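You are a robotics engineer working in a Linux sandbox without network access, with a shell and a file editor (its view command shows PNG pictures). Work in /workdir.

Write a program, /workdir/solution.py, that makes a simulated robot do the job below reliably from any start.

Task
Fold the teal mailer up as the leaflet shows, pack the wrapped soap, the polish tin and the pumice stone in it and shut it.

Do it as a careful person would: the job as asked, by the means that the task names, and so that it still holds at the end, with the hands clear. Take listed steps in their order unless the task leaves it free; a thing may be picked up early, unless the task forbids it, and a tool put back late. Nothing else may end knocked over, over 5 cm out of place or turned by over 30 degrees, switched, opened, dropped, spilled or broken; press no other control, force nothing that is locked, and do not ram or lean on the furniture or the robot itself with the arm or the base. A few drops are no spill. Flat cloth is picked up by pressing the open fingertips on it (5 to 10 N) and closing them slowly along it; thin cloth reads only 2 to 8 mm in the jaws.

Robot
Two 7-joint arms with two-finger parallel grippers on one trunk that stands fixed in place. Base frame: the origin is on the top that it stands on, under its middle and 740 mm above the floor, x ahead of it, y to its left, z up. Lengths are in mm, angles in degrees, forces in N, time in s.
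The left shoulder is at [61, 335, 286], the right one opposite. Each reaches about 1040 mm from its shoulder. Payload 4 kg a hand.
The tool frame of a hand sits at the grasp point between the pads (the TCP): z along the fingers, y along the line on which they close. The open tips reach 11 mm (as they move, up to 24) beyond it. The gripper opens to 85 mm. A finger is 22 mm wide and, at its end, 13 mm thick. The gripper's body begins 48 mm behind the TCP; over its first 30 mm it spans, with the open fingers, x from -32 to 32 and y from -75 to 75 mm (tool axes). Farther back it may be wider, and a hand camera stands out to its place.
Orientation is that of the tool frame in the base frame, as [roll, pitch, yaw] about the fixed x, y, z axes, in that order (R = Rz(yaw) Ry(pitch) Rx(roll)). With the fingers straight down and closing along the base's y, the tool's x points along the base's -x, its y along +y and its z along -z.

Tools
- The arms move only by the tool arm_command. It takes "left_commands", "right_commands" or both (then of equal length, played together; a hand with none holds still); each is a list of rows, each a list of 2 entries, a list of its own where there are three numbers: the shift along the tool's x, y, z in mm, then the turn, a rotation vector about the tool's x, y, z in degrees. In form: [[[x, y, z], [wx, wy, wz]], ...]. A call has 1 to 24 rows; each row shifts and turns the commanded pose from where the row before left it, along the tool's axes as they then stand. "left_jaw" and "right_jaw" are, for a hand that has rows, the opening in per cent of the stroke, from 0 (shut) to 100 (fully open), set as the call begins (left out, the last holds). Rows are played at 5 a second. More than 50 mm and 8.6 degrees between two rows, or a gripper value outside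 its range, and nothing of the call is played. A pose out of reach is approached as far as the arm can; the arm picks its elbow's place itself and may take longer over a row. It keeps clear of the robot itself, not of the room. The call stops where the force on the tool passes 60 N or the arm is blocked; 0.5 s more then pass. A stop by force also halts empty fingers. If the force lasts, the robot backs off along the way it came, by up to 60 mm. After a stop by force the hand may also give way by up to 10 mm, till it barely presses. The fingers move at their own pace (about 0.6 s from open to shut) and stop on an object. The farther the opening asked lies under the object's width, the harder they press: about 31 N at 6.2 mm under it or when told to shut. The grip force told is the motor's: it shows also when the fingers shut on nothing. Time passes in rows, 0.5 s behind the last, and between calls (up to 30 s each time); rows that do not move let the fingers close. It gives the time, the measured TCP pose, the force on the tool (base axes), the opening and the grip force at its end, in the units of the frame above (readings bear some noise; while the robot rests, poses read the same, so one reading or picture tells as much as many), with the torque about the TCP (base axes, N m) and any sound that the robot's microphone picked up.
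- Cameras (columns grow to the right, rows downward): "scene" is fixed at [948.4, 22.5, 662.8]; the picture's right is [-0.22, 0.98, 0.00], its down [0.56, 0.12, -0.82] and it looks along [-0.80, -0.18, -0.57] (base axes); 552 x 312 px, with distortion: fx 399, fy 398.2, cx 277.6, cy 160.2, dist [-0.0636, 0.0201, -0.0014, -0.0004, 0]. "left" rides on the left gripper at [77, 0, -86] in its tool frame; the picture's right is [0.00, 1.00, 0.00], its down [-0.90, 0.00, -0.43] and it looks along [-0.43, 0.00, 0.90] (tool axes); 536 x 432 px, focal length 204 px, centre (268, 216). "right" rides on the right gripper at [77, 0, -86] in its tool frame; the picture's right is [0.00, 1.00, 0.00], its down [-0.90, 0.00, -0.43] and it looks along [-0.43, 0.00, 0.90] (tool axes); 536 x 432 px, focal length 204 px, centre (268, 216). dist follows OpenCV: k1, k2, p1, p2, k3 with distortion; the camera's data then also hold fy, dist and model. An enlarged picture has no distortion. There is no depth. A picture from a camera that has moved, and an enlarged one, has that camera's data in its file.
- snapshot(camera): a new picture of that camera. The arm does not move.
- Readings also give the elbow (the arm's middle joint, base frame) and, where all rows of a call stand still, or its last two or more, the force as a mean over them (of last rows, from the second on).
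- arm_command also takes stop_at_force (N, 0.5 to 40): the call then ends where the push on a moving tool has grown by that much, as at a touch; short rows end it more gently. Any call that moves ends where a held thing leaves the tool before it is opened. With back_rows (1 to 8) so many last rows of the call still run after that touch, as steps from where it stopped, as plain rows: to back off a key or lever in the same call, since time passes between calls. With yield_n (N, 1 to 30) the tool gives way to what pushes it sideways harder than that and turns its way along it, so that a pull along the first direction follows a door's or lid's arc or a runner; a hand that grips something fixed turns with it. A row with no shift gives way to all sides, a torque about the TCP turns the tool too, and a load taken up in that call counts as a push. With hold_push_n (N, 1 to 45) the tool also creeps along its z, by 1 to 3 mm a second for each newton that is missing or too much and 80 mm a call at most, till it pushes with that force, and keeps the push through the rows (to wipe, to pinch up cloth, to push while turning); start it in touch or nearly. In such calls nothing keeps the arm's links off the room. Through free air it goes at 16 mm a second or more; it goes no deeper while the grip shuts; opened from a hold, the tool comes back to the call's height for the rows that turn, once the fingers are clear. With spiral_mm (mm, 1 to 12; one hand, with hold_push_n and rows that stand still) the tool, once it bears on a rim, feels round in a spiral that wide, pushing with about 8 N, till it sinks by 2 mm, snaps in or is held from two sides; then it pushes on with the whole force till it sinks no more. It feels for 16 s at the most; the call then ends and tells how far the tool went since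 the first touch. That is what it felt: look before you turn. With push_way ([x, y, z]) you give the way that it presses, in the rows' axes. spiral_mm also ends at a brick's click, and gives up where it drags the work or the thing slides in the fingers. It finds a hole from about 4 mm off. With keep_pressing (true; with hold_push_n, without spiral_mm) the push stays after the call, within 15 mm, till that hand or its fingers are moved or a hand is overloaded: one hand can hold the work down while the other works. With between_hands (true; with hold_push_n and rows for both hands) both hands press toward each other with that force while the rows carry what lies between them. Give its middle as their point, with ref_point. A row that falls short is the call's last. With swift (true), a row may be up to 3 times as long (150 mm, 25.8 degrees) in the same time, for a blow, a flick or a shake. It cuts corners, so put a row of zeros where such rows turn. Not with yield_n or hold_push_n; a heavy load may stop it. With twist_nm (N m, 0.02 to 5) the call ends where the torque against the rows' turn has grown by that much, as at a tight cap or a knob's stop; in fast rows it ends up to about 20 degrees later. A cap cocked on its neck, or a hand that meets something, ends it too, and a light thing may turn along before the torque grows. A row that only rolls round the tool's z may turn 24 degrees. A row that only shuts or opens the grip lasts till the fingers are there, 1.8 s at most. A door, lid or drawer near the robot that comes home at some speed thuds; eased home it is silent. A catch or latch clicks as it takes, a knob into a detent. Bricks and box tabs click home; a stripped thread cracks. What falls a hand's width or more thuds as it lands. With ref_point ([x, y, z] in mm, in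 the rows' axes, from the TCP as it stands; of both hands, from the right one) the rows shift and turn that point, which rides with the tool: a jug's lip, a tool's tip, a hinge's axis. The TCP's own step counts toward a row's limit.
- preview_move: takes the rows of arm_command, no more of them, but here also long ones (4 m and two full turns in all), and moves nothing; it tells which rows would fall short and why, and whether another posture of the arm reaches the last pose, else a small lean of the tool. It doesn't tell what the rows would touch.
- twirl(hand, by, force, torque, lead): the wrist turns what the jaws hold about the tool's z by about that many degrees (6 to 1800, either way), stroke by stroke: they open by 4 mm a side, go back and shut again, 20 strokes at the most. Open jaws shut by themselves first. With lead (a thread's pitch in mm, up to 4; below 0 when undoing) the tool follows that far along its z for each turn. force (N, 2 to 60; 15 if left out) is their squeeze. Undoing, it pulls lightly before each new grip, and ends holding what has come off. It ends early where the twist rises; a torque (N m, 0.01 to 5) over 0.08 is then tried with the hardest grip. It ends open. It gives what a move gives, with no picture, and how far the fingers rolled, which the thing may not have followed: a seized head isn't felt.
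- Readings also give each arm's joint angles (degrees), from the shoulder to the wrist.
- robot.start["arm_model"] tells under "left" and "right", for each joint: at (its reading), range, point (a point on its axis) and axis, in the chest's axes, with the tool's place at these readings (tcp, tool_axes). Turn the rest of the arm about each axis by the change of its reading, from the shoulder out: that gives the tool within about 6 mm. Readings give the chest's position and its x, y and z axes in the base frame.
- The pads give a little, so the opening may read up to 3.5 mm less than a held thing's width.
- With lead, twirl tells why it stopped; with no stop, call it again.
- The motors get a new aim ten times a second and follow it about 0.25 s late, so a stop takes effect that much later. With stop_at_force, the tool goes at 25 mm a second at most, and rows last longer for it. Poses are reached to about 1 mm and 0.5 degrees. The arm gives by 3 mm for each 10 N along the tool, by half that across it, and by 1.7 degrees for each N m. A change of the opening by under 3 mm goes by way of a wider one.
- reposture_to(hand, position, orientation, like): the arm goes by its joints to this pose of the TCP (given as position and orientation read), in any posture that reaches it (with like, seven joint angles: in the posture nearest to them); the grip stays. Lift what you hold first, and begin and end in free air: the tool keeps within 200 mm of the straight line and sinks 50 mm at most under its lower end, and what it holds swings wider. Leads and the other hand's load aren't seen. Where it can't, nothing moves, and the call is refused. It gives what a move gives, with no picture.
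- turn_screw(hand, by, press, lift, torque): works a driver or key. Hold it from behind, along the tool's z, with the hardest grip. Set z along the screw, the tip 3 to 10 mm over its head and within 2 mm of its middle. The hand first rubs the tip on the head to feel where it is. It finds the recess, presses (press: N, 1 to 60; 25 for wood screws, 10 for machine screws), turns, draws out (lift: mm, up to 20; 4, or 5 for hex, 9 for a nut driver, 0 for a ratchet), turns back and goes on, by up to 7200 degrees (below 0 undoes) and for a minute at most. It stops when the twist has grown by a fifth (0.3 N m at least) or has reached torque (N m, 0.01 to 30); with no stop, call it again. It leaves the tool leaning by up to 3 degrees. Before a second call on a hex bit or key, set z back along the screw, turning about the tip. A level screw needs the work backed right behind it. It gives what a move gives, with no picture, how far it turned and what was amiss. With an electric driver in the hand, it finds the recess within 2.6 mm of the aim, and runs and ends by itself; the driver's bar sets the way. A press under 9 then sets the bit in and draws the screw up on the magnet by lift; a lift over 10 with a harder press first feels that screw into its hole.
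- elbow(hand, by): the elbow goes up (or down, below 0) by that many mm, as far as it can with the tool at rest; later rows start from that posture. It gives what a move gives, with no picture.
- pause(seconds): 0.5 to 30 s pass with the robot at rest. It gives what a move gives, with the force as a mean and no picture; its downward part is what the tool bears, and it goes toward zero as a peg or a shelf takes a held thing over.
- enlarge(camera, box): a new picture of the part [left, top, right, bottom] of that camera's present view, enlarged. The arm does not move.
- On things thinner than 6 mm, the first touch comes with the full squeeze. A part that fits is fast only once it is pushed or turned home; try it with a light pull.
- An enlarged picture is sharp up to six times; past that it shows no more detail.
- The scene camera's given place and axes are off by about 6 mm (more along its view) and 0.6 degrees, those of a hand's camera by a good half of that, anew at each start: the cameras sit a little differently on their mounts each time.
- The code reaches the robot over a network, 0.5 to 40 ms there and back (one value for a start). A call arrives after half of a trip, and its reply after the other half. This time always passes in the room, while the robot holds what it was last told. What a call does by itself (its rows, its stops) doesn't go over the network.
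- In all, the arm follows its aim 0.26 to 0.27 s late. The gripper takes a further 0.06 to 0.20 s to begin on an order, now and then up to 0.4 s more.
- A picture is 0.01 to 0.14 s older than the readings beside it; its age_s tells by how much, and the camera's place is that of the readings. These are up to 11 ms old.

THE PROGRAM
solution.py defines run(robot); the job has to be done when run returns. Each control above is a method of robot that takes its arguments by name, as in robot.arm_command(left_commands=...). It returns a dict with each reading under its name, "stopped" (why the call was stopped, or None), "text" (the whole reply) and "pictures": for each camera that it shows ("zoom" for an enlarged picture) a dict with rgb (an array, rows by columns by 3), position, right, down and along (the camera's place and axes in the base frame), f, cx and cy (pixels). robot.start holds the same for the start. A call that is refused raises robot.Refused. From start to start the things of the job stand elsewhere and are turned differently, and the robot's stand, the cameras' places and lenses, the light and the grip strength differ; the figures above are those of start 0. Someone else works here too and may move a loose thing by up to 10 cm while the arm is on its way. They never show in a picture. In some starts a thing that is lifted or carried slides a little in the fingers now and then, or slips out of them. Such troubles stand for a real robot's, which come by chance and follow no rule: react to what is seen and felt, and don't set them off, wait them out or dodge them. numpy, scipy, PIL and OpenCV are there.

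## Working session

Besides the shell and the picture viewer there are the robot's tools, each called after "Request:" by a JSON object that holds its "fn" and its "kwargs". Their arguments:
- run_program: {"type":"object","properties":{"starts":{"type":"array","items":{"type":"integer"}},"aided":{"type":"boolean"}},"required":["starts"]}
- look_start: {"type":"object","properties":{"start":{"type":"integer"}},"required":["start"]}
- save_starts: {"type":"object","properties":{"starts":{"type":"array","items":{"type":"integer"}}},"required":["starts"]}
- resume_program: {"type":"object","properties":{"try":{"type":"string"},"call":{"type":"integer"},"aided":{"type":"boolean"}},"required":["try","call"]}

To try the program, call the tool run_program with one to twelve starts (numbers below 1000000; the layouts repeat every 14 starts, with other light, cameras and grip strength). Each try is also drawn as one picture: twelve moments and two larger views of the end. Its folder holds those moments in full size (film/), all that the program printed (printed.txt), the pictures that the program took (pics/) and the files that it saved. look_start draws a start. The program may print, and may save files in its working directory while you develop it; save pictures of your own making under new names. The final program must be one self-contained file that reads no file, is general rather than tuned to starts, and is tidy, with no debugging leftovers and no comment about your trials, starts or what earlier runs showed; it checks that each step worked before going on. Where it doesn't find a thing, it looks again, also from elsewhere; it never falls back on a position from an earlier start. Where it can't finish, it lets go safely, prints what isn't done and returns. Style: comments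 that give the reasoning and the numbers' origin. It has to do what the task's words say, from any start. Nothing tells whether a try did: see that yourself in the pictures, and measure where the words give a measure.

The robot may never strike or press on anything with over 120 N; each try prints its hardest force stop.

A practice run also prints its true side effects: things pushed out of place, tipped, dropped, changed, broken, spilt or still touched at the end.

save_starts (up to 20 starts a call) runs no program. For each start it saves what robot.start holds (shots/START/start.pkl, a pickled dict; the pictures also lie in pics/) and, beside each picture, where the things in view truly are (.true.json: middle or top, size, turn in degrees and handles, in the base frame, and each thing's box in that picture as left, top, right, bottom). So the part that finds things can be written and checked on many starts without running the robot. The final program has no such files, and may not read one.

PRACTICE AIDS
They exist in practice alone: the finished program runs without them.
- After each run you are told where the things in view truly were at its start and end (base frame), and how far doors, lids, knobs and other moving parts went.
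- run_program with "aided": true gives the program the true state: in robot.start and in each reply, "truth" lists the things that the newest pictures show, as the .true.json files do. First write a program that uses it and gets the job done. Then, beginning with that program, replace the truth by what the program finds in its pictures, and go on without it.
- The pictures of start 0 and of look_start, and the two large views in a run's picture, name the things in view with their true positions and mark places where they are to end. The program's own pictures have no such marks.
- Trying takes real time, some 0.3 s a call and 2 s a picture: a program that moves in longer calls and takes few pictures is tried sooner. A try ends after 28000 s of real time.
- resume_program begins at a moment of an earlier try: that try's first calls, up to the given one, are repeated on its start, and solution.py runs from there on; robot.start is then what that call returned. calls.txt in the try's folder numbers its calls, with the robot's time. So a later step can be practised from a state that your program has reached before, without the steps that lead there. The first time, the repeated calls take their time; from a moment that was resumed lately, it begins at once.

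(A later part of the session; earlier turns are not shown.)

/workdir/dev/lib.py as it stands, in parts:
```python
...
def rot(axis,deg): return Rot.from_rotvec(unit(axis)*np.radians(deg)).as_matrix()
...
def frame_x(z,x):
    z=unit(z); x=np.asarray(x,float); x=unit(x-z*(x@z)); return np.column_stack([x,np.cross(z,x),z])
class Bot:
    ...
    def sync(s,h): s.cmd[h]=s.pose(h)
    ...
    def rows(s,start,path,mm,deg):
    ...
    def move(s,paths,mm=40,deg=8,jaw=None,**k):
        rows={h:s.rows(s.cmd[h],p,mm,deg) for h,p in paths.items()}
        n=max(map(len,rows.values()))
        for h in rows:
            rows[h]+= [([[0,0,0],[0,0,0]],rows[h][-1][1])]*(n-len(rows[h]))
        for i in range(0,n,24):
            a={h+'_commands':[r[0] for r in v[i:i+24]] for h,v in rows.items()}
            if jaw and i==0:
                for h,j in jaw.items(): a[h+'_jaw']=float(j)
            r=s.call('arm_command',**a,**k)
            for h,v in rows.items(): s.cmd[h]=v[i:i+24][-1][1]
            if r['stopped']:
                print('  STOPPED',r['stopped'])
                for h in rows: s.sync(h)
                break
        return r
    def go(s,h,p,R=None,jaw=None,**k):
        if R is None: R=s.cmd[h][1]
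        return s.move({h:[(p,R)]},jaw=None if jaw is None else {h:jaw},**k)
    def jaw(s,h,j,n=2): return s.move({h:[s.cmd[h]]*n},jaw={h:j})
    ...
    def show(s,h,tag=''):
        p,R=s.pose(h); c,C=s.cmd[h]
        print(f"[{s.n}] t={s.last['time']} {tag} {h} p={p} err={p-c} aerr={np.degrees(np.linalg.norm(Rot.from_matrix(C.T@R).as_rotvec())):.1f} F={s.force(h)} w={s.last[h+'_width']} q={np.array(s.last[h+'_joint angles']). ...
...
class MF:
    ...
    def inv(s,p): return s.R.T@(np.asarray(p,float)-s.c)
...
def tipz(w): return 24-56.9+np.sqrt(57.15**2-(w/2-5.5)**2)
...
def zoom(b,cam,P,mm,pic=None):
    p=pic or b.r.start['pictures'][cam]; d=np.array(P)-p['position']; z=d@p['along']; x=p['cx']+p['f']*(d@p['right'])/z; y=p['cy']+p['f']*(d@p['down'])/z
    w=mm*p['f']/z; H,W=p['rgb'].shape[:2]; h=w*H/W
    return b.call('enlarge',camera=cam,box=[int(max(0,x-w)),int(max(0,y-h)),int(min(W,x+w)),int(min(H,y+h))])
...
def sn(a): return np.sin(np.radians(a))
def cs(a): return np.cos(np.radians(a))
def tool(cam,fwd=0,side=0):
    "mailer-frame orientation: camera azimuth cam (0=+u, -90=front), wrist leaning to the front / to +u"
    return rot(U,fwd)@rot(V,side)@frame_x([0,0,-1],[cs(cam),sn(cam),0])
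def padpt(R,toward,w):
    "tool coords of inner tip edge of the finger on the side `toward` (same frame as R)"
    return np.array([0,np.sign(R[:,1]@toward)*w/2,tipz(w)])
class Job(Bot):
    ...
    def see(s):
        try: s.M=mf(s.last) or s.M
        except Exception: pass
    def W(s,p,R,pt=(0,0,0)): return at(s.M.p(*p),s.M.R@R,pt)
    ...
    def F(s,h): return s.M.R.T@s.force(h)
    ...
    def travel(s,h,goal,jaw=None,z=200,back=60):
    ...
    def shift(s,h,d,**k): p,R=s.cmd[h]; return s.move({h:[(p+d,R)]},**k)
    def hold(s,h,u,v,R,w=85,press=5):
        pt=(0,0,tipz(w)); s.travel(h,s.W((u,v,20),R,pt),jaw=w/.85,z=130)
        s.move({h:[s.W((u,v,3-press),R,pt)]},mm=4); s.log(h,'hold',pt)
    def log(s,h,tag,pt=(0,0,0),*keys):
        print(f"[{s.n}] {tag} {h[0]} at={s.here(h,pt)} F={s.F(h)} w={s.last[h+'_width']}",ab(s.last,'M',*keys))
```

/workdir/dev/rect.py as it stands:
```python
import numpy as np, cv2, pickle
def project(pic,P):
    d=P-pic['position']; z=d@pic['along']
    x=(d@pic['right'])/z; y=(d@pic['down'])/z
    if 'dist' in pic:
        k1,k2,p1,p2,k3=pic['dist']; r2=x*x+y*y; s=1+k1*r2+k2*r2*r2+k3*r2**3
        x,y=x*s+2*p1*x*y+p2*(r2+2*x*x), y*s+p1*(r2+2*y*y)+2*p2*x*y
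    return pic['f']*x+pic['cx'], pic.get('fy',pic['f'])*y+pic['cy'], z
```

Request:
{"fn": "run_program", "kwargs": {"starts": [3], "aided": true}}

```text
start 3: the program ran to its end; ended at 37 s after 16 calls; force stops 0; side effects: set box is still touched; set box right side is still touched; picture: runs/018_start3/film.png
truly, at the start (base frame, mm): teal mailer middle [266.0, -64.0, 2.0], turned 79.0 degrees; wrapped soap middle [292.0, 239.0, 9.0], turned -12.0 degrees; teal mailer inside top [263.0, -63.0, 3.0], turned 79.0 degrees; polish tin middle [206.0, 323.0, 9.0], turned -16.0 degrees; pumice stone middle [157.0, 201.0, 9.0], turned 19.0 degrees; teal mailer right front ear middle [375.0, 42.0, 2.0], turned to -0.0 degrees (shut 90.0, open 0.0); teal mailer front wall middle [352.0, -81.0, 2.0], turned to -0.0 degrees (shut 90.0, open 0.0); teal mailer right outer wall middle [292.0, 67.0, 2.0], turned to 0.0 degrees (shut 90.0, open 0.0); teal mailer right wall top middle [299.0, 100.0, 2.0], turned to 0.0 degrees (shut 90.0, open 0.0); teal mailer right inner wall middle [306.0, 133.0, 2.0], turned to 0.0 degrees (shut 90.0, open 0.0); teal mailer right back ear middle [207.0, 75.0, 2.0], turned to 0.0 degrees (shut 90.0, open 0.0); teal mailer back wall middle [181.0, -47.0, 2.0], turned to -0.0 degrees (shut 90.0, open 0.0); teal mailer left front ear middle [326.0, -203.0, 2.0], turned to -0.0 degrees (shut 90.0, open 0.0); terminal cap middle [295.0, 395.0, 13.0], turned 90.0 degrees; teal mailer left outer wall middle [240.0, -196.0, 2.0], turned to -0.0 degrees (shut 90.0, open 0.0); terminal cap middle [295.0, 450.0, 13.0], turned 90.0 degrees
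truly, at the end (base frame, mm): teal mailer middle [297.0, -97.0, 2.0], turned 83.0 degrees; wrapped soap middle [292.0, 239.0, 9.0], turned -12.0 degrees; teal mailer inside top [293.0, -97.0, 3.0], turned 83.0 degrees; polish tin middle [206.0, 323.0, 9.0], turned -16.0 degrees; pumice stone middle [157.0, 201.0, 9.0], turned 19.0 degrees; teal mailer right outer wall middle [312.0, 36.0, 2.0], turned to -0.0 degrees (shut 90.0, open 0.0); teal mailer right wall top middle [316.0, 69.0, 2.0], turned to 0.0 degrees (shut 90.0, open 0.0); teal mailer left outer wall middle [282.0, -231.0, 2.0], turned to 0.2 degrees (shut 90.0, open 0.0); teal mailer right inner wall middle [320.0, 102.0, 2.0], turned to -0.0 degrees (shut 90.0, open 0.0); teal mailer front wall middle [383.0, -107.0, 2.0], turned to 0.3 degrees (shut 90.0, open 0.0); teal mailer right back ear middle [226.0, 36.0, 2.0], turned to -0.0 degrees (shut 90.0, open 0.0); teal mailer right front ear middle [396.0, 17.0, 2.0], turned to 0.0 degrees (shut 90.0, open 0.0); teal mailer left front ear middle [368.0, -231.0, 2.0], turned to 0.1 degrees (shut 90.0, open 0.0); teal mailer left wall top middle [278.0, -264.0, 2.0], turned to -0.0 degrees (shut 90.0, open 0.0); teal mailer back wall middle [210.0, -87.0, 2.0], turned to -0.0 degrees (shut 90.0, open 0.0); teal mailer left back ear middle [198.0, -212.0, 2.0], turned to 0.0 degrees (shut 90.0, open 0.0)
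truly, parts that move: teal mailer right front ear turns from 90 (shut) to 0 (open) degrees: -0 at the start, -0 to -0 on the way, 0 at the end; teal mailer front wall turns from 90 (shut) to 0 (open) degrees: -0 at the start, -0 to 0.3 on the way, 0.3 at the end; teal mailer right outer wall turns from 90 (shut) to 0 (open) degrees: 0 at the start, 0 to 0.1 on the way, -0 at the end; teal mailer right wall top turns from 90 (shut) to 0 (open) degrees: 0 at the start, 0 to 0 on the way, 0 at the end; teal mailer right inner wall turns from 90 (shut) to 0 (open) degrees: 0 at the start, 0 to 0 on the way, -0 at the end; teal mailer right back ear turns from 90 (shut) to 0 (open) degrees: 0 at the start, 0 to 0.1 on the way, -0 at the end; teal mailer back wall turns from 90 (shut) to 0 (open) degrees: -0 at the start, -0 to -0 on the way, -0 at the end; teal mailer left front ear turns from 90 (shut) to 0 (open) degrees: -0 at the start, -0 to 0.1 on the way, 0.1 at the end
[2] t=6.4  left p=[379.4 199.5 259.9] err=[-0.6 -0.5 -0.1] aerr=0.3 F=[-0.3  0.9 -1. ] w=85.1 q=[-15.  12. -44. 106.   9.  66. -32.]
[5] hold r at=[-39.9  -4.2   7.9] F=[-5.   2.8 26.9] w=85.7 M=([266.0, -64.0, 2.0], 79.0, 0)
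[5] t=15.2  right p=[ 267.8 -105.    17.1] err=[-0.7  0.2  9.9] aerr=0.1 F=[-3.7 -4.4 26.9] w=85.7 q=[ 45.  48.  24. 115. -42.  57.   0.]
[6] dragged r at=[-57.6 -16.1   7. ] F=[ 5.3  6.9 22.4] w=86.4 M=([296.0, -96.0, 2.0], 84.0, 0)
[6] t=18.2  right p=[ 311.4 -154.7   16.2] err=[-2.4  4.2  9. ] aerr=1.3 F=[-6.3  6.  22.4] w=86.4 q=[ 41.  50.  26. 108. -32.  61.  11.]
[7] t=21.6  left p=[235.1  37.1  25.4] err=[ 1.1  1.9 -0.2] aerr=0.2 F=[-0.5 -0.6  0.2] w=85.1 q=[  63.   34.    2.  128.    9.   16. -154.]
  STOPPED stopped in row 14 (left hand): the force on the tool changed by as much as was asked; the commanded pose now lies on the row's line, as far along as the tool got
[8] bench l at=[123.9 117.5   1.7] F=[0.6 0.2 0.6] w=85.1 M=([296.0, -97.0, 2.0], 84.0, 0)
[9] up l at=[123.4 116.6   2.7] F=[-1.1 -0.6 -0.2] w=85.1 M=([296.0, -97.0, 2.0], 84.0, 0)
[10] preload l at=[123.8 110.5   3.2] F=[0.9 0.5 0.9] w=85.1 M=([297.0, -97.0, 2.0], 84.0, 0) bw=-0.0 rbe=-0.0
[11] t=15 l at=[123.6 108.9  16.5] F=[-0.6  0.1  0.2] w=85.1 M=([297.0, -97.0, 2.0], 84.0, 0) bw=-0.0 rbe=-0.0 l=None rlw=0.0
[12] t=30 l at=[124.1 104.4  29.2] F=[ 0.6 -0.3 -0.7] w=85.1 M=([297.0, -97.0, 2.0], 84.0, 0) bw=-0.0 rbe=-0.0 l=None rlw=0.0
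[13] t=58 l at=[124.   87.5  48.1] F=[-0.8  0.2  0.6] w=85.1 M=([297.0, -97.0, 2.0], 84.0, 0) bw=-0.0 rbe=-0.0 l=None rlw=0.0
[14] t=86 l at=[123.4  62.9  56.2] F=[0.3 0.9 0.9] w=85.6 M=([297.0, -97.0, 2.0], 84.0, 0) bw=-0.0 rbe=-0.0 l=None rlw=None
[15] t=107 l at=[124.4  42.   52.9] F=[0.4 0.9 2.5] w=86.1 M=([297.0, -97.0, 2.0], 83.0, 0) bw=-0.0 rbe=-0.0 l=None rlw=None
[ 0.3 -0.6  2.9]
```

```bash
cd /workdir; cat > dev/t6.py <<'E'
def run(robot):
    b=Job(robot,3); h='right'; pt=(0,0,tipz(85))
    def drag(u,v,R,d,a,n=2):
        for i in range(n):
            p,Q=b.cmd[h]; c=p+Q@np.array(pt); A=rot(Z,a/n)
            b.move({h:[(c+np.array(d)/n+A@(p-c),A@Q)]+[(c+np.array(d)/n+A@(p-c),A@Q)]*0},mm=4,deg=1.5); b.see(); b.log(h,f'drag{d,a}',pt)
    b.see(); b.log(h,'start',pt)
    drag(0,0,0,[0,-30,0],0); drag(0,0,0,[0,30,0],0); drag(0,0,0,[20,0,0],0,1); drag(0,0,0,[0,0,0],8,1)
    b.shift(h,Z*30); b.hold(h,-195,0,tool(-90,30),w=30,press=-1); pt=(0,0,tipz(30))
    drag(0,0,0,[-20,0,0],0,1);drag(0,0,0,[0,0,0],8,1)
    b.shift(h,Z*30); b.hold(h,-125,-80,tool(-90,0),w=30,press=4)
    drag(0,0,0,[-20,0,0],0,1);drag(0,0,0,[0,0,0],8,1)
    b.shift(h,Z*30); b.hold(h,0,0,tool(-90,0),w=0,press=4); pt=(0,0,tipz(0))
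    drag(0,0,0,[0,30,0],0,1);drag(0,0,0,[0,-30,0],0,1)
E
./mk dev/lib.py dev/t6.py
```

```text
built
```

Request:
{"fn": "resume_program", "kwargs": {"try": "runs/018_start3", "call": 5, "aided": true}}

```text
start 3: the program ran to its end; ended at 49 s after 21 calls; force stops 0; side effects: set box is still touched; picture: runs/019_start3/film.png
truly, at the start (base frame, mm): teal mailer middle [266.0, -64.0, 2.0], turned 79.0 degrees; wrapped soap middle [292.0, 239.0, 9.0], turned -12.0 degrees; teal mailer inside top [263.0, -63.0, 3.0], turned 79.0 degrees; polish tin middle [206.0, 323.0, 9.0], turned -16.0 degrees; pumice stone middle [157.0, 201.0, 9.0], turned 19.0 degrees; teal mailer right front ear middle [375.0, 42.0, 2.0], turned to -0.0 degrees (shut 90.0, open 0.0); teal mailer front wall middle [352.0, -81.0, 2.0], turned to -0.0 degrees (shut 90.0, open 0.0); teal mailer right outer wall middle [292.0, 67.0, 2.0], turned to 0.0 degrees (shut 90.0, open 0.0); teal mailer right wall top middle [299.0, 100.0, 2.0], turned to 0.0 degrees (shut 90.0, open 0.0); teal mailer right inner wall middle [306.0, 133.0, 2.0], turned to 0.0 degrees (shut 90.0, open 0.0); teal mailer right back ear middle [207.0, 75.0, 2.0], turned to 0.0 degrees (shut 90.0, open 0.0); teal mailer back wall middle [181.0, -47.0, 2.0], turned to -0.0 degrees (shut 90.0, open 0.0); teal mailer left front ear middle [326.0, -203.0, 2.0], turned to -0.0 degrees (shut 90.0, open 0.0); terminal cap middle [295.0, 395.0, 13.0], turned 90.0 degrees; teal mailer left outer wall middle [240.0, -196.0, 2.0], turned to -0.0 degrees (shut 90.0, open 0.0); terminal cap middle [295.0, 450.0, 13.0], turned 90.0 degrees
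truly, at the end (base frame, mm): teal mailer middle [258.0, -62.0, 2.0], turned 78.0 degrees; wrapped soap middle [292.0, 239.0, 9.0], turned -12.0 degrees; teal mailer inside top [255.0, -61.0, 3.0], turned 78.0 degrees; polish tin middle [206.0, 323.0, 9.0], turned -16.0 degrees; pumice stone middle [157.0, 201.0, 9.0], turned 19.0 degrees; teal mailer front wall middle [343.0, -81.0, 2.0], turned to 0.0 degrees (shut 90.0, open 0.0); teal mailer back wall middle [173.0, -43.0, 2.0], turned to -0.0 degrees (shut 90.0, open 0.0); teal mailer right outer wall middle [287.0, 69.0, 2.0], turned to 0.0 degrees (shut 90.0, open 0.0); teal mailer left outer wall middle [230.0, -193.0, 2.0], turned to 0.0 degrees (shut 90.0, open 0.0); teal mailer right front ear middle [369.0, 42.0, 2.0], turned to 0.1 degrees (shut 90.0, open 0.0); teal mailer left front ear middle [315.0, -202.0, 2.0], turned to 0.0 degrees (shut 90.0, open 0.0); teal mailer right back ear middle [201.0, 78.0, 2.0], turned to 0.4 degrees (shut 90.0, open 0.0); teal mailer left back ear middle [148.0, -166.0, 2.0], turned to 0.1 degrees (shut 90.0, open 0.0); teal mailer right wall top middle [294.0, 102.0, 2.0], turned to -0.0 degrees (shut 90.0, open 0.0); teal mailer left wall top middle [223.0, -226.0, 2.0], turned to -0.3 degrees (shut 90.0, open 0.0); teal mailer lid middle [90.0, -25.0, 2.0], turned to 0.0 degrees (shut 90.0, open 0.0)
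truly, parts that move: teal mailer right front ear turns from 90 (shut) to 0 (open) degrees: -0 at the start, -0 to 0.1 on the way, 0.1 at the end; teal mailer front wall turns from 90 (shut) to 0 (open) degrees: -0 at the start, -0 to 0.4 on the way, 0 at the end; teal mailer right outer wall turns from 90 (shut) to 0 (open) degrees: 0 at the start, 0 to 0.5 on the way, 0 at the end; teal mailer right wall top turns from 90 (shut) to 0 (open) degrees: 0 at the start, 0 to 0 on the way, -0 at the end; teal mailer right inner wall turns from 90 (shut) to 0 (open) degrees: 0 at the start, 0 to 0 on the way, 0 at the end; teal mailer right back ear turns from 90 (shut) to 0 (open) degrees: 0 at the start, 0 to 0.4 on the way, 0.4 at the end; teal mailer back wall turns from 90 (shut) to 0 (open) degrees: -0 at the start, -0 to 0.1 on the way, -0 at the end; teal mailer left front ear turns from 90 (shut) to 0 (open) degrees: -0 at the start, -0 to 0.1 on the way, 0 at the end
[0] start r at=[-40.1  -4.5   7.9] F=[-3.8  1.5 26. ] w=85.7 M=([266.0, -64.0, 2.0], 79.0, 0)
[1] drag([0, -30, 0], 0) r at=[-44.8  -4.    7. ] F=[ 7.6  3.5 21. ] w=86.9 M=([268.0, -69.0, 2.0], 79.0, 0)
[2] drag([0, -30, 0], 0) r at=[-49.3  -4.8   7.6] F=[ 8.   0.9 19. ] w=85.9 M=([269.0, -80.0, 2.0], 79.0, 0)
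[3] drag([0, 30, 0], 0) r at=[-43.4  -4.    6.4] F=[-7.6 -2.8 20.3] w=87.6 M=([269.0, -80.0, 2.0], 79.0, 0)
[4] drag([0, 30, 0], 0) r at=[-36.6  -4.    7. ] F=[-7.  -2.2 20.8] w=86.7 M=([268.0, -71.0, 2.0], 79.0, 0)
[5] drag([20, 0, 0], 0) r at=[-35.6  -4.9   7.1] F=[-0.5  7.7 20.3] w=86.7 M=([281.0, -68.0, 2.0], 80.0, 0)
[6] drag([0, 0, 0], 8) r at=[-35.9  -7.2   6.7] F=[-3.2  4.2 21.4] w=87.1 M=([281.0, -68.0, 2.0], 80.0, 0)
  STOPPED stopped in row 1 (right hand): the held thing left the tool; the commanded pose is now the measured one
[9] hold r at=[-195.1    0.4    8.1] F=[-1.6 -1.2 11.5] w=30.1 M=([282.0, -69.0, 2.0], 80.0, 0)
[10] drag([-20, 0, 0], 0) r at=[-196.4    3.5    7.8] F=[ 0.2 -6.  14.1] w=30.8 M=([271.0, -69.0, 2.0], 79.0, 0)
[11] drag([0, 0, 0], 8) r at=[-196.5    4.9    7.8] F=[-3.1 -2.5 15.8] w=31.6 M=([270.0, -69.0, 2.0], 79.0, 0)
  STOPPED stopped in row 1 (right hand): the held thing left the tool; the commanded pose is now the measured one
[14] hold r at=[-125.3  -80.7    2.7] F=[-2.1 -0.4  9.7] w=30.4 M=([270.0, -69.0, 2.0], 79.0, 0)
[15] drag([-20, 0, 0], 0) r at=[-127.1  -78.     2.7] F=[-0.5 -3.2  8.6] w=29.9 M=([258.0, -66.0, 2.0], 78.0, 0)
[16] drag([0, 0, 0], 8) r at=[-126.9  -76.7    2.7] F=[ 1.  -1.5  8.6] w=30.7 M=([258.0, -66.0, 2.0], 78.0, 0)
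[19] hold r at=[-0.2 -0.5  2.6] F=[-1.3  0.4  8.9] w=0.0 M=([258.0, -67.0, 2.0], 78.0, 0)
[20] drag([0, 30, 0], 0) r at=[14.   2.2  2.7] F=[-4.3 -1.   9.5] w=0.0 M=([258.0, -51.0, 2.0], 78.0, 0)
[21] drag([0, -30, 0], 0) r at=[ 0.5 -1.2  3. ] F=[3.4 0.4 7.9] w=0.0 M=([258.0, -62.0, 2.0], 78.0, 0)
```

```bash
cd /workdir
python3 - <<'E'
s=open('/workdir/dev/lib.py').read()
s=s.replace("""        for i in range(0,n,24):
            a={h+'_commands'""","""        for i in range(0,n,24):
            before=dict(s.cmd)
            a={h+'_commands'""")
s=s.replace("""            if r['stopped']:
                print('  STOPPED',r['stopped'])
                for h in rows: s.sync(h)
""","""            if r['stopped']:
                print('  STOPPED',r['stopped'][:110])
                for h in rows: s.sync(h)
                if 'held thing' in r['stopped']:
                    j=i+int(r['stopped'].split('row ')[1].split()[0])-1
                    return s.move({h:[x[1] for x in v[j:]] for h,v in rows.items()},mm+5,min(deg+2,8.5),**k) if mm<45 else s.move({h:[x[1] for x in v[j:]] for h,v in rows.items()},mm,deg,**k)
""")
open('/workdir/dev/lib.py','w').write(s)
E
cat > dev/t7.py <<'E'
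def arc(t,r,off=1.5):
    "(outward, up) of a point at radius r, `off` behind a panel's mid-plane, for fold angle t"
    return r*cs(t)+off*sn(t),1.5+r*sn(t)-off*cs(t)
def front(b,h='left',H='right',s=1):
    R=tool(-90,15,-30*s); b.hold(H,-55*s,25,R,w=0,press=6)
    u=60*s; R=tool(90+90*s,4); pt=padpt(R,-V,85)
    b.travel(h,b.W((u,-122,12),R,pt),jaw=100,z=120); b.show(h)
    b.move({h:[b.W((u,-122,-1),R,pt),b.W((u,-112.5,-1),R,pt)]},mm=3); b.log(h,'preload',pt,'fw')
    for T in((4,8,12),(16,20,25),(30,37,44,51),(58,65,72,79,86),(95,105,115,125),(135,145,155,165,172)):
        path=[]
        for t in T:
            a,z=arc(t,np.interp(t,[0,30,90,120],[56,56,46,42])); z-=np.interp(t,[0,10],[1,0])
            path.append(b.W((u,-56.5-a,z),tool(90+90*s,4,s*np.interp(t,[20,90],[0,10])),pt))
        b.move({h:path},mm=4,deg=3); b.log(h,f't={t}',pt,'fw')
    print(b.F(H))
    path=[]
    for t in (160,140,120,100,80,70):
        a,z=arc(t,42); path.append(b.W((u,-56.5-a,z),tool(90+90*s,4,s*10),pt))
    b.move({h:path},mm=8); b.shift(h,Z*50); b.log(h,'free',pt,'fw')
    b.shift(H,Z*15,mm=5); b.shift(H,Z*100)
def pinch_front(b,H,u,side,z=14):
    R=tool(0 if H=='right' else 180,0,side); pt=(0,0,24)
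    b.travel(H,b.W((u,-56.5,z),R,pt),jaw=40,z=130); b.jaw(H,0,4); b.log(H,'pinch',pt,'fw'); b.show(H)
def stage(b,H,T):
    p,R=b.cmd[H]; q=b.M.inv(p); Q=b.M.R.T@R
    b.move({H:[(p+3*Z,R),(T.p(*q)+3*Z,T.R@Q),(T.p(*q),T.R@Q)]},mm=10,deg=3); b.see(); b.log(H,'staged',(0,0,24),'fw')
def run(robot):
    b=Job(robot,3)
    b.travel('left',(np.array([380,200,260.]),frame_x([0,0,-1],[1,0,0])))
    front(b); b.see()
    b.travel('left',(np.array([330,150,200.]),frame_x([0,0,-1],[1,-1,0])))
    pinch_front(b,'right',40,-30)
    stage(b,'right',MF((300,-120),95))
    zoom(b,'scene',b.M.p(0,50,50),300,b.st['pictures']['scene'])
E
./mk dev/lib.py dev/t7.py
```

```text
built
```

Request:
{"fn": "run_program", "kwargs": {"starts": [3], "aided": true}}

```text
start 3: the program crashed; ended at 6 s after 2 calls; force stops 0; side effects: none; picture: runs/020_start3/film.png
truly, at the start (base frame, mm): teal mailer middle [266.0, -64.0, 2.0], turned 79.0 degrees; wrapped soap middle [292.0, 239.0, 9.0], turned -12.0 degrees; teal mailer inside top [263.0, -63.0, 3.0], turned 79.0 degrees; polish tin middle [206.0, 323.0, 9.0], turned -16.0 degrees; pumice stone middle [157.0, 201.0, 9.0], turned 19.0 degrees; teal mailer right front ear middle [375.0, 42.0, 2.0], turned to -0.0 degrees (shut 90.0, open 0.0); teal mailer front wall middle [352.0, -81.0, 2.0], turned to -0.0 degrees (shut 90.0, open 0.0); teal mailer right outer wall middle [292.0, 67.0, 2.0], turned to 0.0 degrees (shut 90.0, open 0.0); teal mailer right wall top middle [299.0, 100.0, 2.0], turned to 0.0 degrees (shut 90.0, open 0.0); teal mailer right inner wall middle [306.0, 133.0, 2.0], turned to 0.0 degrees (shut 90.0, open 0.0); teal mailer right back ear middle [207.0, 75.0, 2.0], turned to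 0.0 degrees (shut 90.0, open 0.0); teal mailer back wall middle [181.0, -47.0, 2.0], turned to -0.0 degrees (shut 90.0, open 0.0); teal mailer left front ear middle [326.0, -203.0, 2.0], turned to -0.0 degrees (shut 90.0, open 0.0); terminal cap middle [295.0, 395.0, 13.0], turned 90.0 degrees; teal mailer left outer wall middle [240.0, -196.0, 2.0], turned to -0.0 degrees (shut 90.0, open 0.0); terminal cap middle [295.0, 450.0, 13.0], turned 90.0 degrees
truly, at the end (base frame, mm): teal mailer middle [266.0, -64.0, 2.0], turned 79.0 degrees; wrapped soap middle [292.0, 239.0, 9.0], turned -12.0 degrees; teal mailer inside top [263.0, -63.0, 3.0], turned 79.0 degrees; polish tin middle [206.0, 323.0, 9.0], turned -16.0 degrees; pumice stone middle [157.0, 201.0, 9.0], turned 19.0 degrees; teal mailer right front ear middle [375.0, 42.0, 2.0], turned to -0.0 degrees (shut 90.0, open 0.0); teal mailer front wall middle [352.0, -81.0, 2.0], turned to -0.0 degrees (shut 90.0, open 0.0); teal mailer right inner wall middle [306.0, 133.0, 2.0], turned to 0.0 degrees (shut 90.0, open 0.0); teal mailer right outer wall middle [292.0, 67.0, 2.0], turned to 0.0 degrees (shut 90.0, open 0.0); teal mailer right wall top middle [299.0, 100.0, 2.0], turned to 0.0 degrees (shut 90.0, open 0.0); teal mailer right back ear middle [207.0, 75.0, 2.0], turned to 0.0 degrees (shut 90.0, open 0.0); terminal cap middle [295.0, 395.0, 13.0], turned 90.0 degrees; teal mailer back wall middle [181.0, -47.0, 2.0], turned to -0.0 degrees (shut 90.0, open 0.0); teal mailer left front ear middle [326.0, -203.0, 2.0], turned to -0.0 degrees (shut 90.0, open 0.0); teal mailer left outer wall middle [240.0, -196.0, 2.0], turned to -0.0 degrees (shut 90.0, open 0.0); heating element middle [155.0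, 395.0, 68.0], turned 90.0 degrees
truly, parts that move: teal mailer right front ear turns from 90 (shut) to 0 (open) degrees: -0 at the start, -0 to -0 on the way, -0 at the end; teal mailer front wall turns from 90 (shut) to 0 (open) degrees: -0 at the start, -0 to -0 on the way, -0 at the end; teal mailer right outer wall turns from 90 (shut) to 0 (open) degrees: 0 at the start, 0 to 0 on the way, 0 at the end; teal mailer right wall top turns from 90 (shut) to 0 (open) degrees: 0 at the start, 0 to 0 on the way, 0 at the end; teal mailer right inner wall turns from 90 (shut) to 0 (open) degrees: 0 at the start, 0 to 0 on the way, 0 at the end; teal mailer right back ear turns from 90 (shut) to 0 (open) degrees: 0 at the start, 0 to 0 on the way, 0 at the end; teal mailer back wall turns from 90 (shut) to 0 (open) degrees: -0 at the start, -0 to -0 on the way, -0 at the end; teal mailer left front ear turns from 90 (shut) to 0 (open) degrees: -0 at the start, -0 to -0 on the way, -0 at the end
Traceback (most recent call last):
  File "solution.py", line 202, in run
    front(b); b.see()
    ~~~~~^^^
  File "solution.py", line 177, in front
    R=tool(-90,15,-30*s); b.hold(H,-55*s,25,R,w=0,press=6)
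                          ~~~~~~^^^^^^^^^^^^^^^^^^^^^^^^^^
  File "solution.py", line 169, in hold
    pt=(0,0,tipz(w)); s.travel(h,s.W((u,v,20),R,pt),jaw=w/.85,z=130)
                      ~~~~~~~~^^^^^^^^^^^^^^^^^^^^^^^^^^^^^^^^^^^^^^
  File "solution.py", line 161, in travel
    else: raise RuntimeError('no way')
          ^^^^^^^^^^^^^^^^^^^^^^^^^^^^
RuntimeError: no way
```

```bash
cd /workdir; ls runs/*/pics.pkl; cat > dev/gv.py <<'E'
import pickle,sys,numpy as np,cv2
sys.path.insert(0,'dev')
from rect import project
P=pickle.load(open(sys.argv[1],'rb')); out=[]
for i in map(int,sys.argv[2:]):
    p=P[i]; t,R=p['pose']; a=R.T@p['along']; ax=1 if abs(a[0])>abs(a[1]) else 0
    s=.4; A=np.arange(-100,100,s); Zs=np.arange(-170,35,s)
    G=np.zeros((len(Zs),len(A),3)); G[...,ax]=A[None]; G[...,2]=Zs[:,None]
    x,y,_=project(p,G@R.T+t); im=cv2.remap(p['rgb'][:,:,::-1].copy(),x.astype('f4'),y.astype('f4'),cv2.INTER_CUBIC)
    im=(255*(im/255.)**.55).astype('u1')
    for g in range(-100,100,20): cv2.line(im,(int((g+100)/s),0),(int((g+100)/s),600),(0,200,255),1); cv2.putText(im,str(g),(int((g+100)/s)+2,12),0,.4,(0,0,255))
    for g in range(-160,35,20): cv2.line(im,(0,int((g+170)/s)),(600,int((g+170)/s)),(0,200,255),1); cv2.putText(im,str(g),(2,int((g+170)/s)-2),0,.4,(0,0,255))
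    out.append(im); print(i,R.T@(p['position']-t))
cv2.imwrite('pics/m.png',np.hstack(out))
E
for f in runs/*/pics.pkl; do python3 -c "
import pickle,sys
P=pickle.load(open('$f','rb')); print('$f',len(P),['pose' in p for p in P])"; done
```

```text
runs/005_start3/pics.pkl
runs/008_start3/pics.pkl
runs/009_start3/pics.pkl
runs/005_start3/pics.pkl 8 [False, False, False, False, False, False, False, False]
runs/008_start3/pics.pkl 7 [True, True, True, True, True, True, True]
runs/009_start3/pics.pkl 7 [True, True, True, True, True, True, True]
```

```bash
cd /workdir; python3 dev/gv.py runs/009_start3/pics.pkl 1 2 4; cp pics/m.png pics/g1.png;  python3 dev/gv.py runs/009_start3/pics.pkl 3 5 6; python3 -c "
import cv2,numpy as np
cv2.imwrite('pics/m.png',np.vstack([cv2.imread('pics/g1.png'),cv2.imread('pics/m.png')]))"
```

```text
1 [341.34589097  -0.7453697  -88.59733146]
2 [341.3460655   -0.84554408 -88.4975063 ]
4 [240.26891622   0.63144881 -18.01830096]
3 [240.43360868   0.93392675 -19.43778794]
5 [   0.53071702 -241.5         -17.59910053]
6 [  -1.1073419  -136.89822069  -18.10196025]
```

View /workdir/pics/m.png

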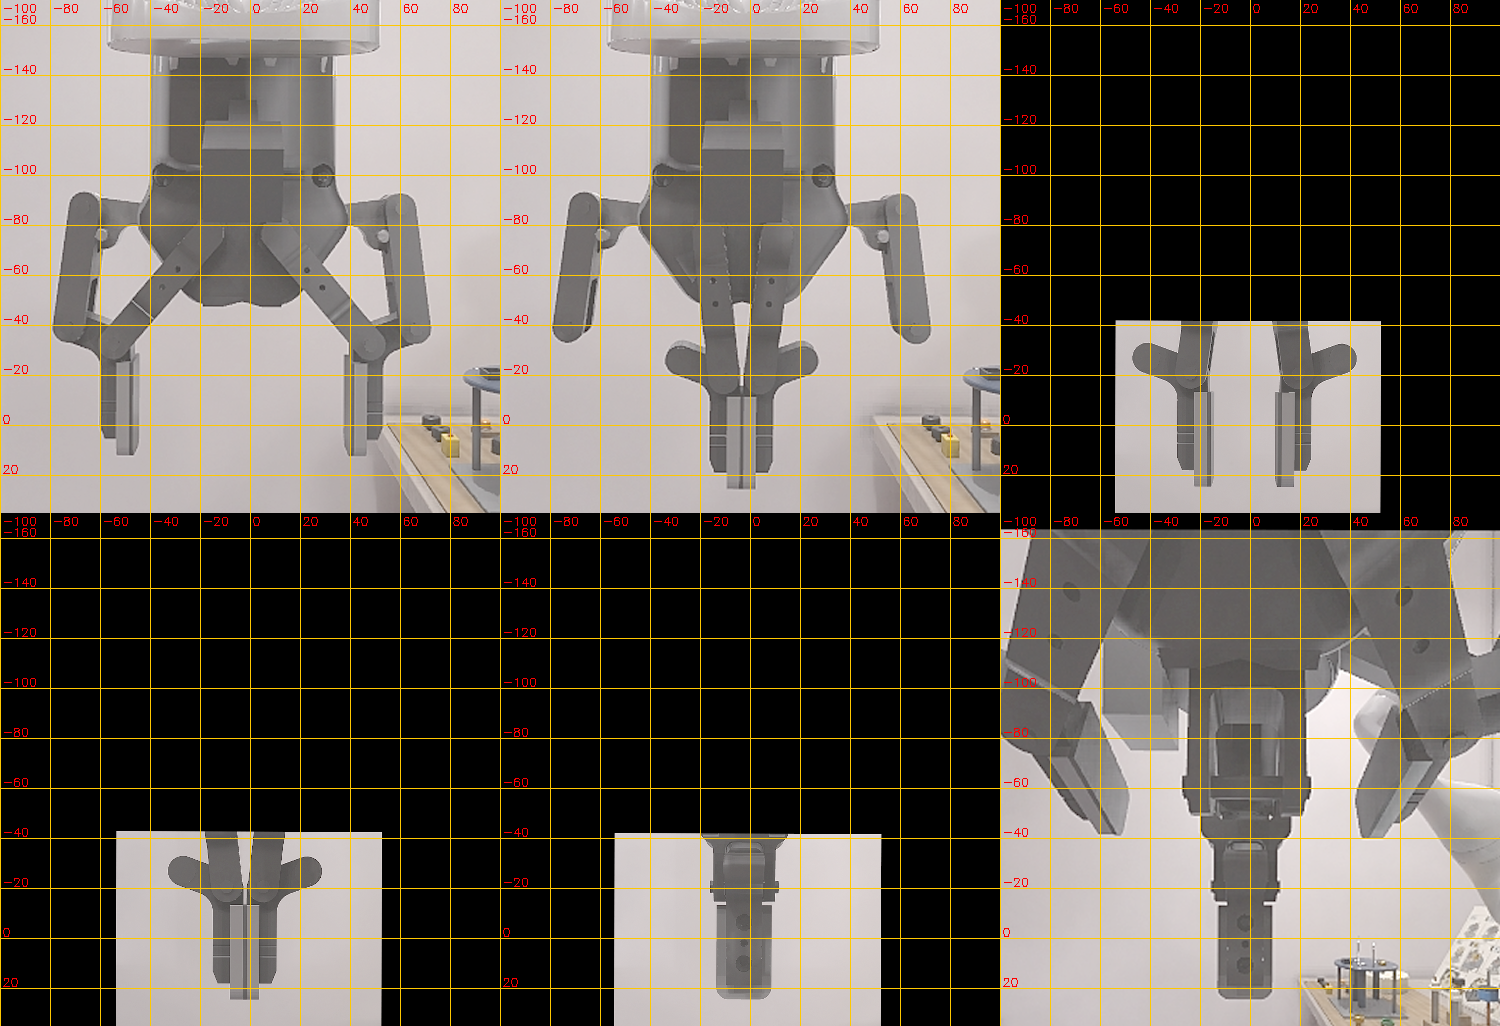

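```bash
mkdir -p /workdir/src; cd /workdir; cat > src/geo.py <<'E'
import itertools

import cv2
import numpy as np
from scipy import ndimage, optimize
from scipy.spatial.transform import Rotation

U, V, Z = np.eye(3)
HANDS = ("left", "right")


def sn(a):
    return np.sin(np.radians(a))


def cs(a):
    return np.cos(np.radians(a))


def unit(v):
    return np.asarray(v, float) / np.linalg.norm(v)


def rot(axis, deg):
    x, y, z = unit(axis)
    k = np.array([[0, -z, y], [z, 0, -x], [-y, x, 0]])
    return np.eye(3) + sn(deg) * k + (1 - cs(deg)) * k @ k


def wrap(deg):
    return (deg + 180) % 360 - 180


def other(hand):
    return HANDS[hand == "left"]


class Frame:
    """A place and a turn on the bench."""

    def __init__(self, x, y, yaw):
        self.c, self.yaw, self.R = np.array([x, y, 0.0]), yaw, rot(Z, yaw)

    def out(self, p):
        return np.asarray(p, float) @ self.R.T + self.c

    def inv(self, p):
        return (np.asarray(p, float) - self.c) @ self.R

    def pose(self, pose):
        return self.out(pose[0]), self.R @ pose[1]

    def local(self, pose):
        return self.inv(pose[0]), self.R.T @ pose[1]


# ---------------------------------------------------------------- the mailer
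def mirrored(half):
    return half + [(-u, v) for u, v in half[::-1]]


# name: (parent, point on the crease, axis of the fold, outline)
PANELS = {
    "floor": (None, (0, 0), U, mirrored([(103.5, -56.5), (103.5, 56.5)])),
    "front": ("floor", (0, -56.5), -U, mirrored([(11, -116.5), (100, -116.5), (100, -56.5)])),
    "back": ("floor", (0, 56.5), U, mirrored([(100, 56.5), (100, 117.5)])),
    "lid": ("back", (0, 117.5), U, mirrored([(92, 117.5), (92, 226.5)])),
    "tuck": ("lid", (0, 226.5), U, mirrored([(87, 226.5), (87, 268), (83, 277), (75, 280.5)])),
}
for _s in (1, -1):
    _ear = [(100, 59.5), (151, 59.5), (151, 98), (126, 112.5), (100, 114)]
    for _name, _parent, _u, _outline in (
        ("front ear", "front", 100, [(u, -v) for u, v in _ear]),
        ("back ear", "back", 100, _ear),
        ("outer", "floor", 103.5, [(103.5, -57), (164, -57), (164, 57), (103.5, 57)]),
        ("top", ("outer", _s), 164, [(164, -55), (170.5, -53), (170.5, 53), (164, 55)]),
        ("inner", ("top", _s), 170.5, [(170.5, -53), (229, -50), (229, 50), (170.5, 53)]),
        ("wing", "lid", 92, [(92, 120), (108, 124), (126, 141), (143, 166), (143, 201), (92, 219)]),
    ):
        PANELS[_name, _s] = (_parent, (_s * _u, 0), -_s * V, [(_s * u, v) for u, v in _outline])


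def along_outline(corners, step):
    corners = np.asarray(corners, float)
    return np.vstack([np.linspace(a, b, max(1, int(np.linalg.norm(b - a) / step)), endpoint=False)
                      for a, b in zip(corners, np.roll(corners, -1, 0))])


def fill(corners, step):
    poly = np.asarray(corners, np.float32)
    grid = itertools.product(*[np.arange(a + step / 2, b, step) for a, b in zip(poly.min(0), poly.max(0))])
    inside = [p for p in grid if cv2.pointPolygonTest(poly, (float(p[0]), float(p[1])), False) > 0]
    return np.vstack([along_outline(corners, step / 2)] + inside)


def lifted(points, z):
    points = np.asarray(points, float)
    return np.concatenate([points, np.full(points.shape[:-1] + (1,), z)], -1)


PANEL_POINTS = {name: lifted(fill(panel[3], 14), 1.5) for name, panel in PANELS.items()}


def placed(name, folds):
    """(R, t) that carries a panel from the flat blank to where the fold angles put it."""
    parent, pivot, axis, _ = PANELS[name]
    if parent is None:
        return np.eye(3), np.zeros(3)
    R, t = placed(parent, folds)
    pivot = np.array([*pivot, 1.5])
    Q = R @ rot(axis, folds.get(name, 0))
    return Q, R @ pivot + t - Q @ pivot


def card(folds, names=PANELS):
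    out = []
    for name in names:
        R, t = placed(name, folds)
        out.append(PANEL_POINTS[name] @ R.T + t)
    return np.vstack(out)


# --------------------------------------------------------------- the gripper
def tip_z(width):
    """How far the tips reach beyond the TCP: they swing on 57 mm links."""
    return np.sqrt(57.15 ** 2 - (width / 2 - 5.5) ** 2) - 32.9


def tool(camera, forward=0, side=0):
    """Fingers down, camera toward that azimuth; then the wrist leans to -v and to +u."""
    x = np.array([cs(camera), sn(camera), 0])
    return rot(U, forward) @ rot(V, side) @ np.column_stack([x, np.cross(-Z, x), -Z])


def tips_at(point, R, width):
    """The pose that puts the middle between the fingertips on a point."""
    return np.asarray(point, float) - R[:, 2] * tip_z(width), R


def pad_at(point, R, width, toward):
    """The pose that puts the tip of one pad, the one on the side `toward`, on a point."""
    return tips_at(np.asarray(point, float) - R[:, 1] * np.sign(R[:, 1] @ toward) * width / 2, R, width)


def hull(width):
    """The hand as boxes (x0, x1, y0, y1, z0, z1) in the tool frame; the first four are the fingers."""
    h, t = width / 2, tip_z(width)
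    half = [(-11, 11, h, h + 6, t - 37, t), (-11, 11, h, h + 13, t - 44, t - 7),
            (-9, 9, h + 10, h + 31, t - 57, t - 44), (-15, 15, 0.6 * h + 2, h + 13, -48, t - 44),
            (-19, 19, 0, 0.6 * h + 20, -70, -48), (-16, 16, 57, 75, -92, -35), (-14, 14, 30, 60, -92, -78)]
    boxes = [b for x0, x1, y0, y1, z0, z1 in half for b in ((x0, x1, y0, y1, z0, z1), (x0, x1, -y1, -y0, z0, z1))]
    return np.array(boxes + [(-30, 30, -30, 30, -75, -48), (-38, 38, -38, 38, -150, -75), (-58, -38, -14, 14, -115, -75),
                             (38, 91, -13, 13, -108, -72), (38, 85, -43, 43, -165, -130), (-44, 44, -44, 44, -340, -150)], float)


def gap(pose, boxes, points):
    """Least distance from points to the boxes of a hand; below 0 inside."""
    p = (points - pose[0]) @ pose[1]
    p = p[(abs(p[:, :2]).max(1) < 140) & (p[:, 2] < 70)]
    if not len(p):
        return 50.0
    d = np.maximum(boxes[:, None, 0::2] - p, p - boxes[:, None, 1::2])
    return float((np.linalg.norm(np.maximum(d, 0), axis=2) + np.minimum(d.max(2), 0)).min())


def skin(pose, boxes):
    """Corners and edge points of a hand's boxes."""
    f = np.array(list(itertools.product((0, 1), (0, 1), (0, .5, 1))) + [(.5, 0, 1), (.5, 1, 1), (0, .5, 1), (1, .5, 1)])
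    p = boxes[:, None, 0::2] + f * (boxes[:, None, 1::2] - boxes[:, None, 0::2])
    return p.reshape(-1, 3) @ pose[1].T + pose[0]
E
cat > dev/chk.py <<'E'
exec(open('src/geo.py').read())
SH={'left':np.array([61,335,286.]),'right':np.array([61,-335,286.])}
def D(h,M,pose):
    p,R=M.pose(pose); return np.linalg.norm(p-310*R[:,2]-SH[h])
def arc(t,r,off=1.5): return r*cs(t)+off*sn(t),1.5+r*sn(t)-off*cs(t)
L={0:(135,-168,48),1:(216,-78,75),2:(203,-388,98),3:(266,-64,79),4:(242,-51,87),5:(237,22,84),6:(164,-127,28),7:(165,-195,46),8:(213,-69,106),9:(246,-46,99),10:(224,-34,100),11:(258,-1,102),12:(185,-97,95),13:(270,-368,90)}
def reach(h,M,poses): 
    d=[D(h,M,p) for p in poses]; return min(min(d)-265,725-max(d))
if __name__=='__main__':
  import time
  TH=(0,45,90,135,172); CARD=[card({'front':t},['front',('front ear',1),('front ear',-1)]) for t in range(30,173,14)]; CARD=np.vstack(CARD)
  for n,m in L.items():
    M=Frame(*m); t0=time.time(); res=[]
    for h in HANDS:
      H=other(h); W=[];Hs=[]
      for u,cam,side,fw in itertools.product((-70,-35,35,70),(0,180),(-15,0,15),(4,25)):
        P=[pad_at((u,-56.5-arc(t,50)[0],arc(t,50)[1]),tool(cam,4 if t<50 else fw,side),85,-V) for t in TH]
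        r=reach(h,M,P)
        if r>0: W.append((min(r,30)/30-abs(side)/40-fw/100,(u,cam,side,fw),P))
      for u,v,cam,fw,side in itertools.product((-80,-40,40,80),(25,45),(-90,0,90,180),(0,15,30),(-30,-15,0,15,30)):
        P=tips_at((u,v,3),tool(cam,fw,side),0); r=reach(H,M,[P])
        if r>0:
          g=gap(P,hull(0),CARD)
          if g>4: Hs.append((min(r,30)/30+min(g,12)/12-(abs(side)+fw)/100,(u,v,cam,fw,side),P))
      for c,w,k in sorted([(w[0]+k[0]-abs(w[1][0]-k[1][0])/300,i,j) for i,w in enumerate(W) for j,k in enumerate(Hs) if abs(w[1][0]-k[1][0])>90])[::-1][:400]:
        s=skin(Hs[k][2],hull(0)); g=min(gap(p,hull(85),s) for p in W[w][2])
        if g>10: res.append((round(c,2),h,W[w][1],Hs[k][1],round(g))); break
    print(n,res,round(time.time()-t0,1))
E
python3 dev/chk.py
```

```text
0 [(2.31, 'left', (-70, 180, 0, 4), (80, 45, 90, 0, 15), 40), (2.08, 'right', (70, 0, 15, 4), (-80, 45, 90, 0, 0), 42)] 4.0
1 [(2.46, 'left', (-70, 180, 0, 4), (80, 45, 90, 0, 0), 17), (2.46, 'right', (70, 0, 0, 4), (-80, 45, 90, 0, 0), 17)] 5.1
2 [(2.24, 'left', (70, 0, 0, 4), (-40, 25, 90, 0, -30), 18), (np.float64(1.92), 'right', (-70, 180, -15, 25), (40, 45, 90, 0, 0), 22)] 2.5
3 [(2.46, 'left', (-70, 180, 0, 4), (80, 45, 90, 0, 0), 17), (2.46, 'right', (70, 0, 0, 4), (-80, 45, 90, 0, 0), 17)] 5.7
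4 [(2.46, 'left', (-70, 180, 0, 4), (80, 45, 90, 0, 0), 17), (2.46, 'right', (70, 0, 0, 4), (-80, 45, 90, 0, 0), 17)] 5.5
5 [(2.46, 'left', (70, 0, 0, 4), (-80, 45, 90, 0, 0), 17), (2.46, 'right', (70, 0, 0, 4), (-80, 45, 90, 0, 0), 17)] 5.7
6 [(2.46, 'left', (-70, 180, 0, 4), (80, 45, 90, 0, 0), 17), (2.08, 'right', (70, 0, 15, 4), (-80, 45, 90, 0, 0), 42)] 4.5
7 [(2.31, 'left', (-70, 180, 0, 4), (80, 45, 90, 0, 15), 40), (2.08, 'right', (70, 0, 15, 4), (-80, 45, 90, 0, 0), 42)] 4.1
8 [(2.46, 'left', (-70, 180, 0, 4), (80, 45, 90, 0, 0), 17), (2.46, 'right', (70, 0, 0, 4), (-80, 45, 90, 0, 0), 17)] 5.5
9 [(2.46, 'left', (-70, 180, 0, 4), (80, 45, 90, 0, 0), 17), (2.46, 'right', (70, 0, 0, 4), (-80, 45, 90, 0, 0), 17)] 6.0
10 [(2.46, 'left', (-70, 180, 0, 4), (80, 45, 90, 0, 0), 17), (2.46, 'right', (70, 0, 0, 4), (-80, 45, 90, 0, 0), 17)] 6.0
11 [(2.46, 'left', (70, 0, 0, 4), (-80, 45, 90, 0, 0), 17), (2.46, 'right', (70, 0, 0, 4), (-80, 45, 90, 0, 0), 17)] 7.0
12 [(2.46, 'left', (-70, 180, 0, 4), (80, 45, 90, 0, 0), 17), (2.46, 'right', (70, 0, 0, 4), (-80, 45, 90, 0, 0), 17)] 6.1
13 [(np.float64(2.09), 'left', (70, 0, 0, 4), (-40, 25, 90, 0, -30), 18), (2.25, 'right', (-70, 180, 0, 25), (80, 45, 90, 0, 0), 28)] 3.6
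```

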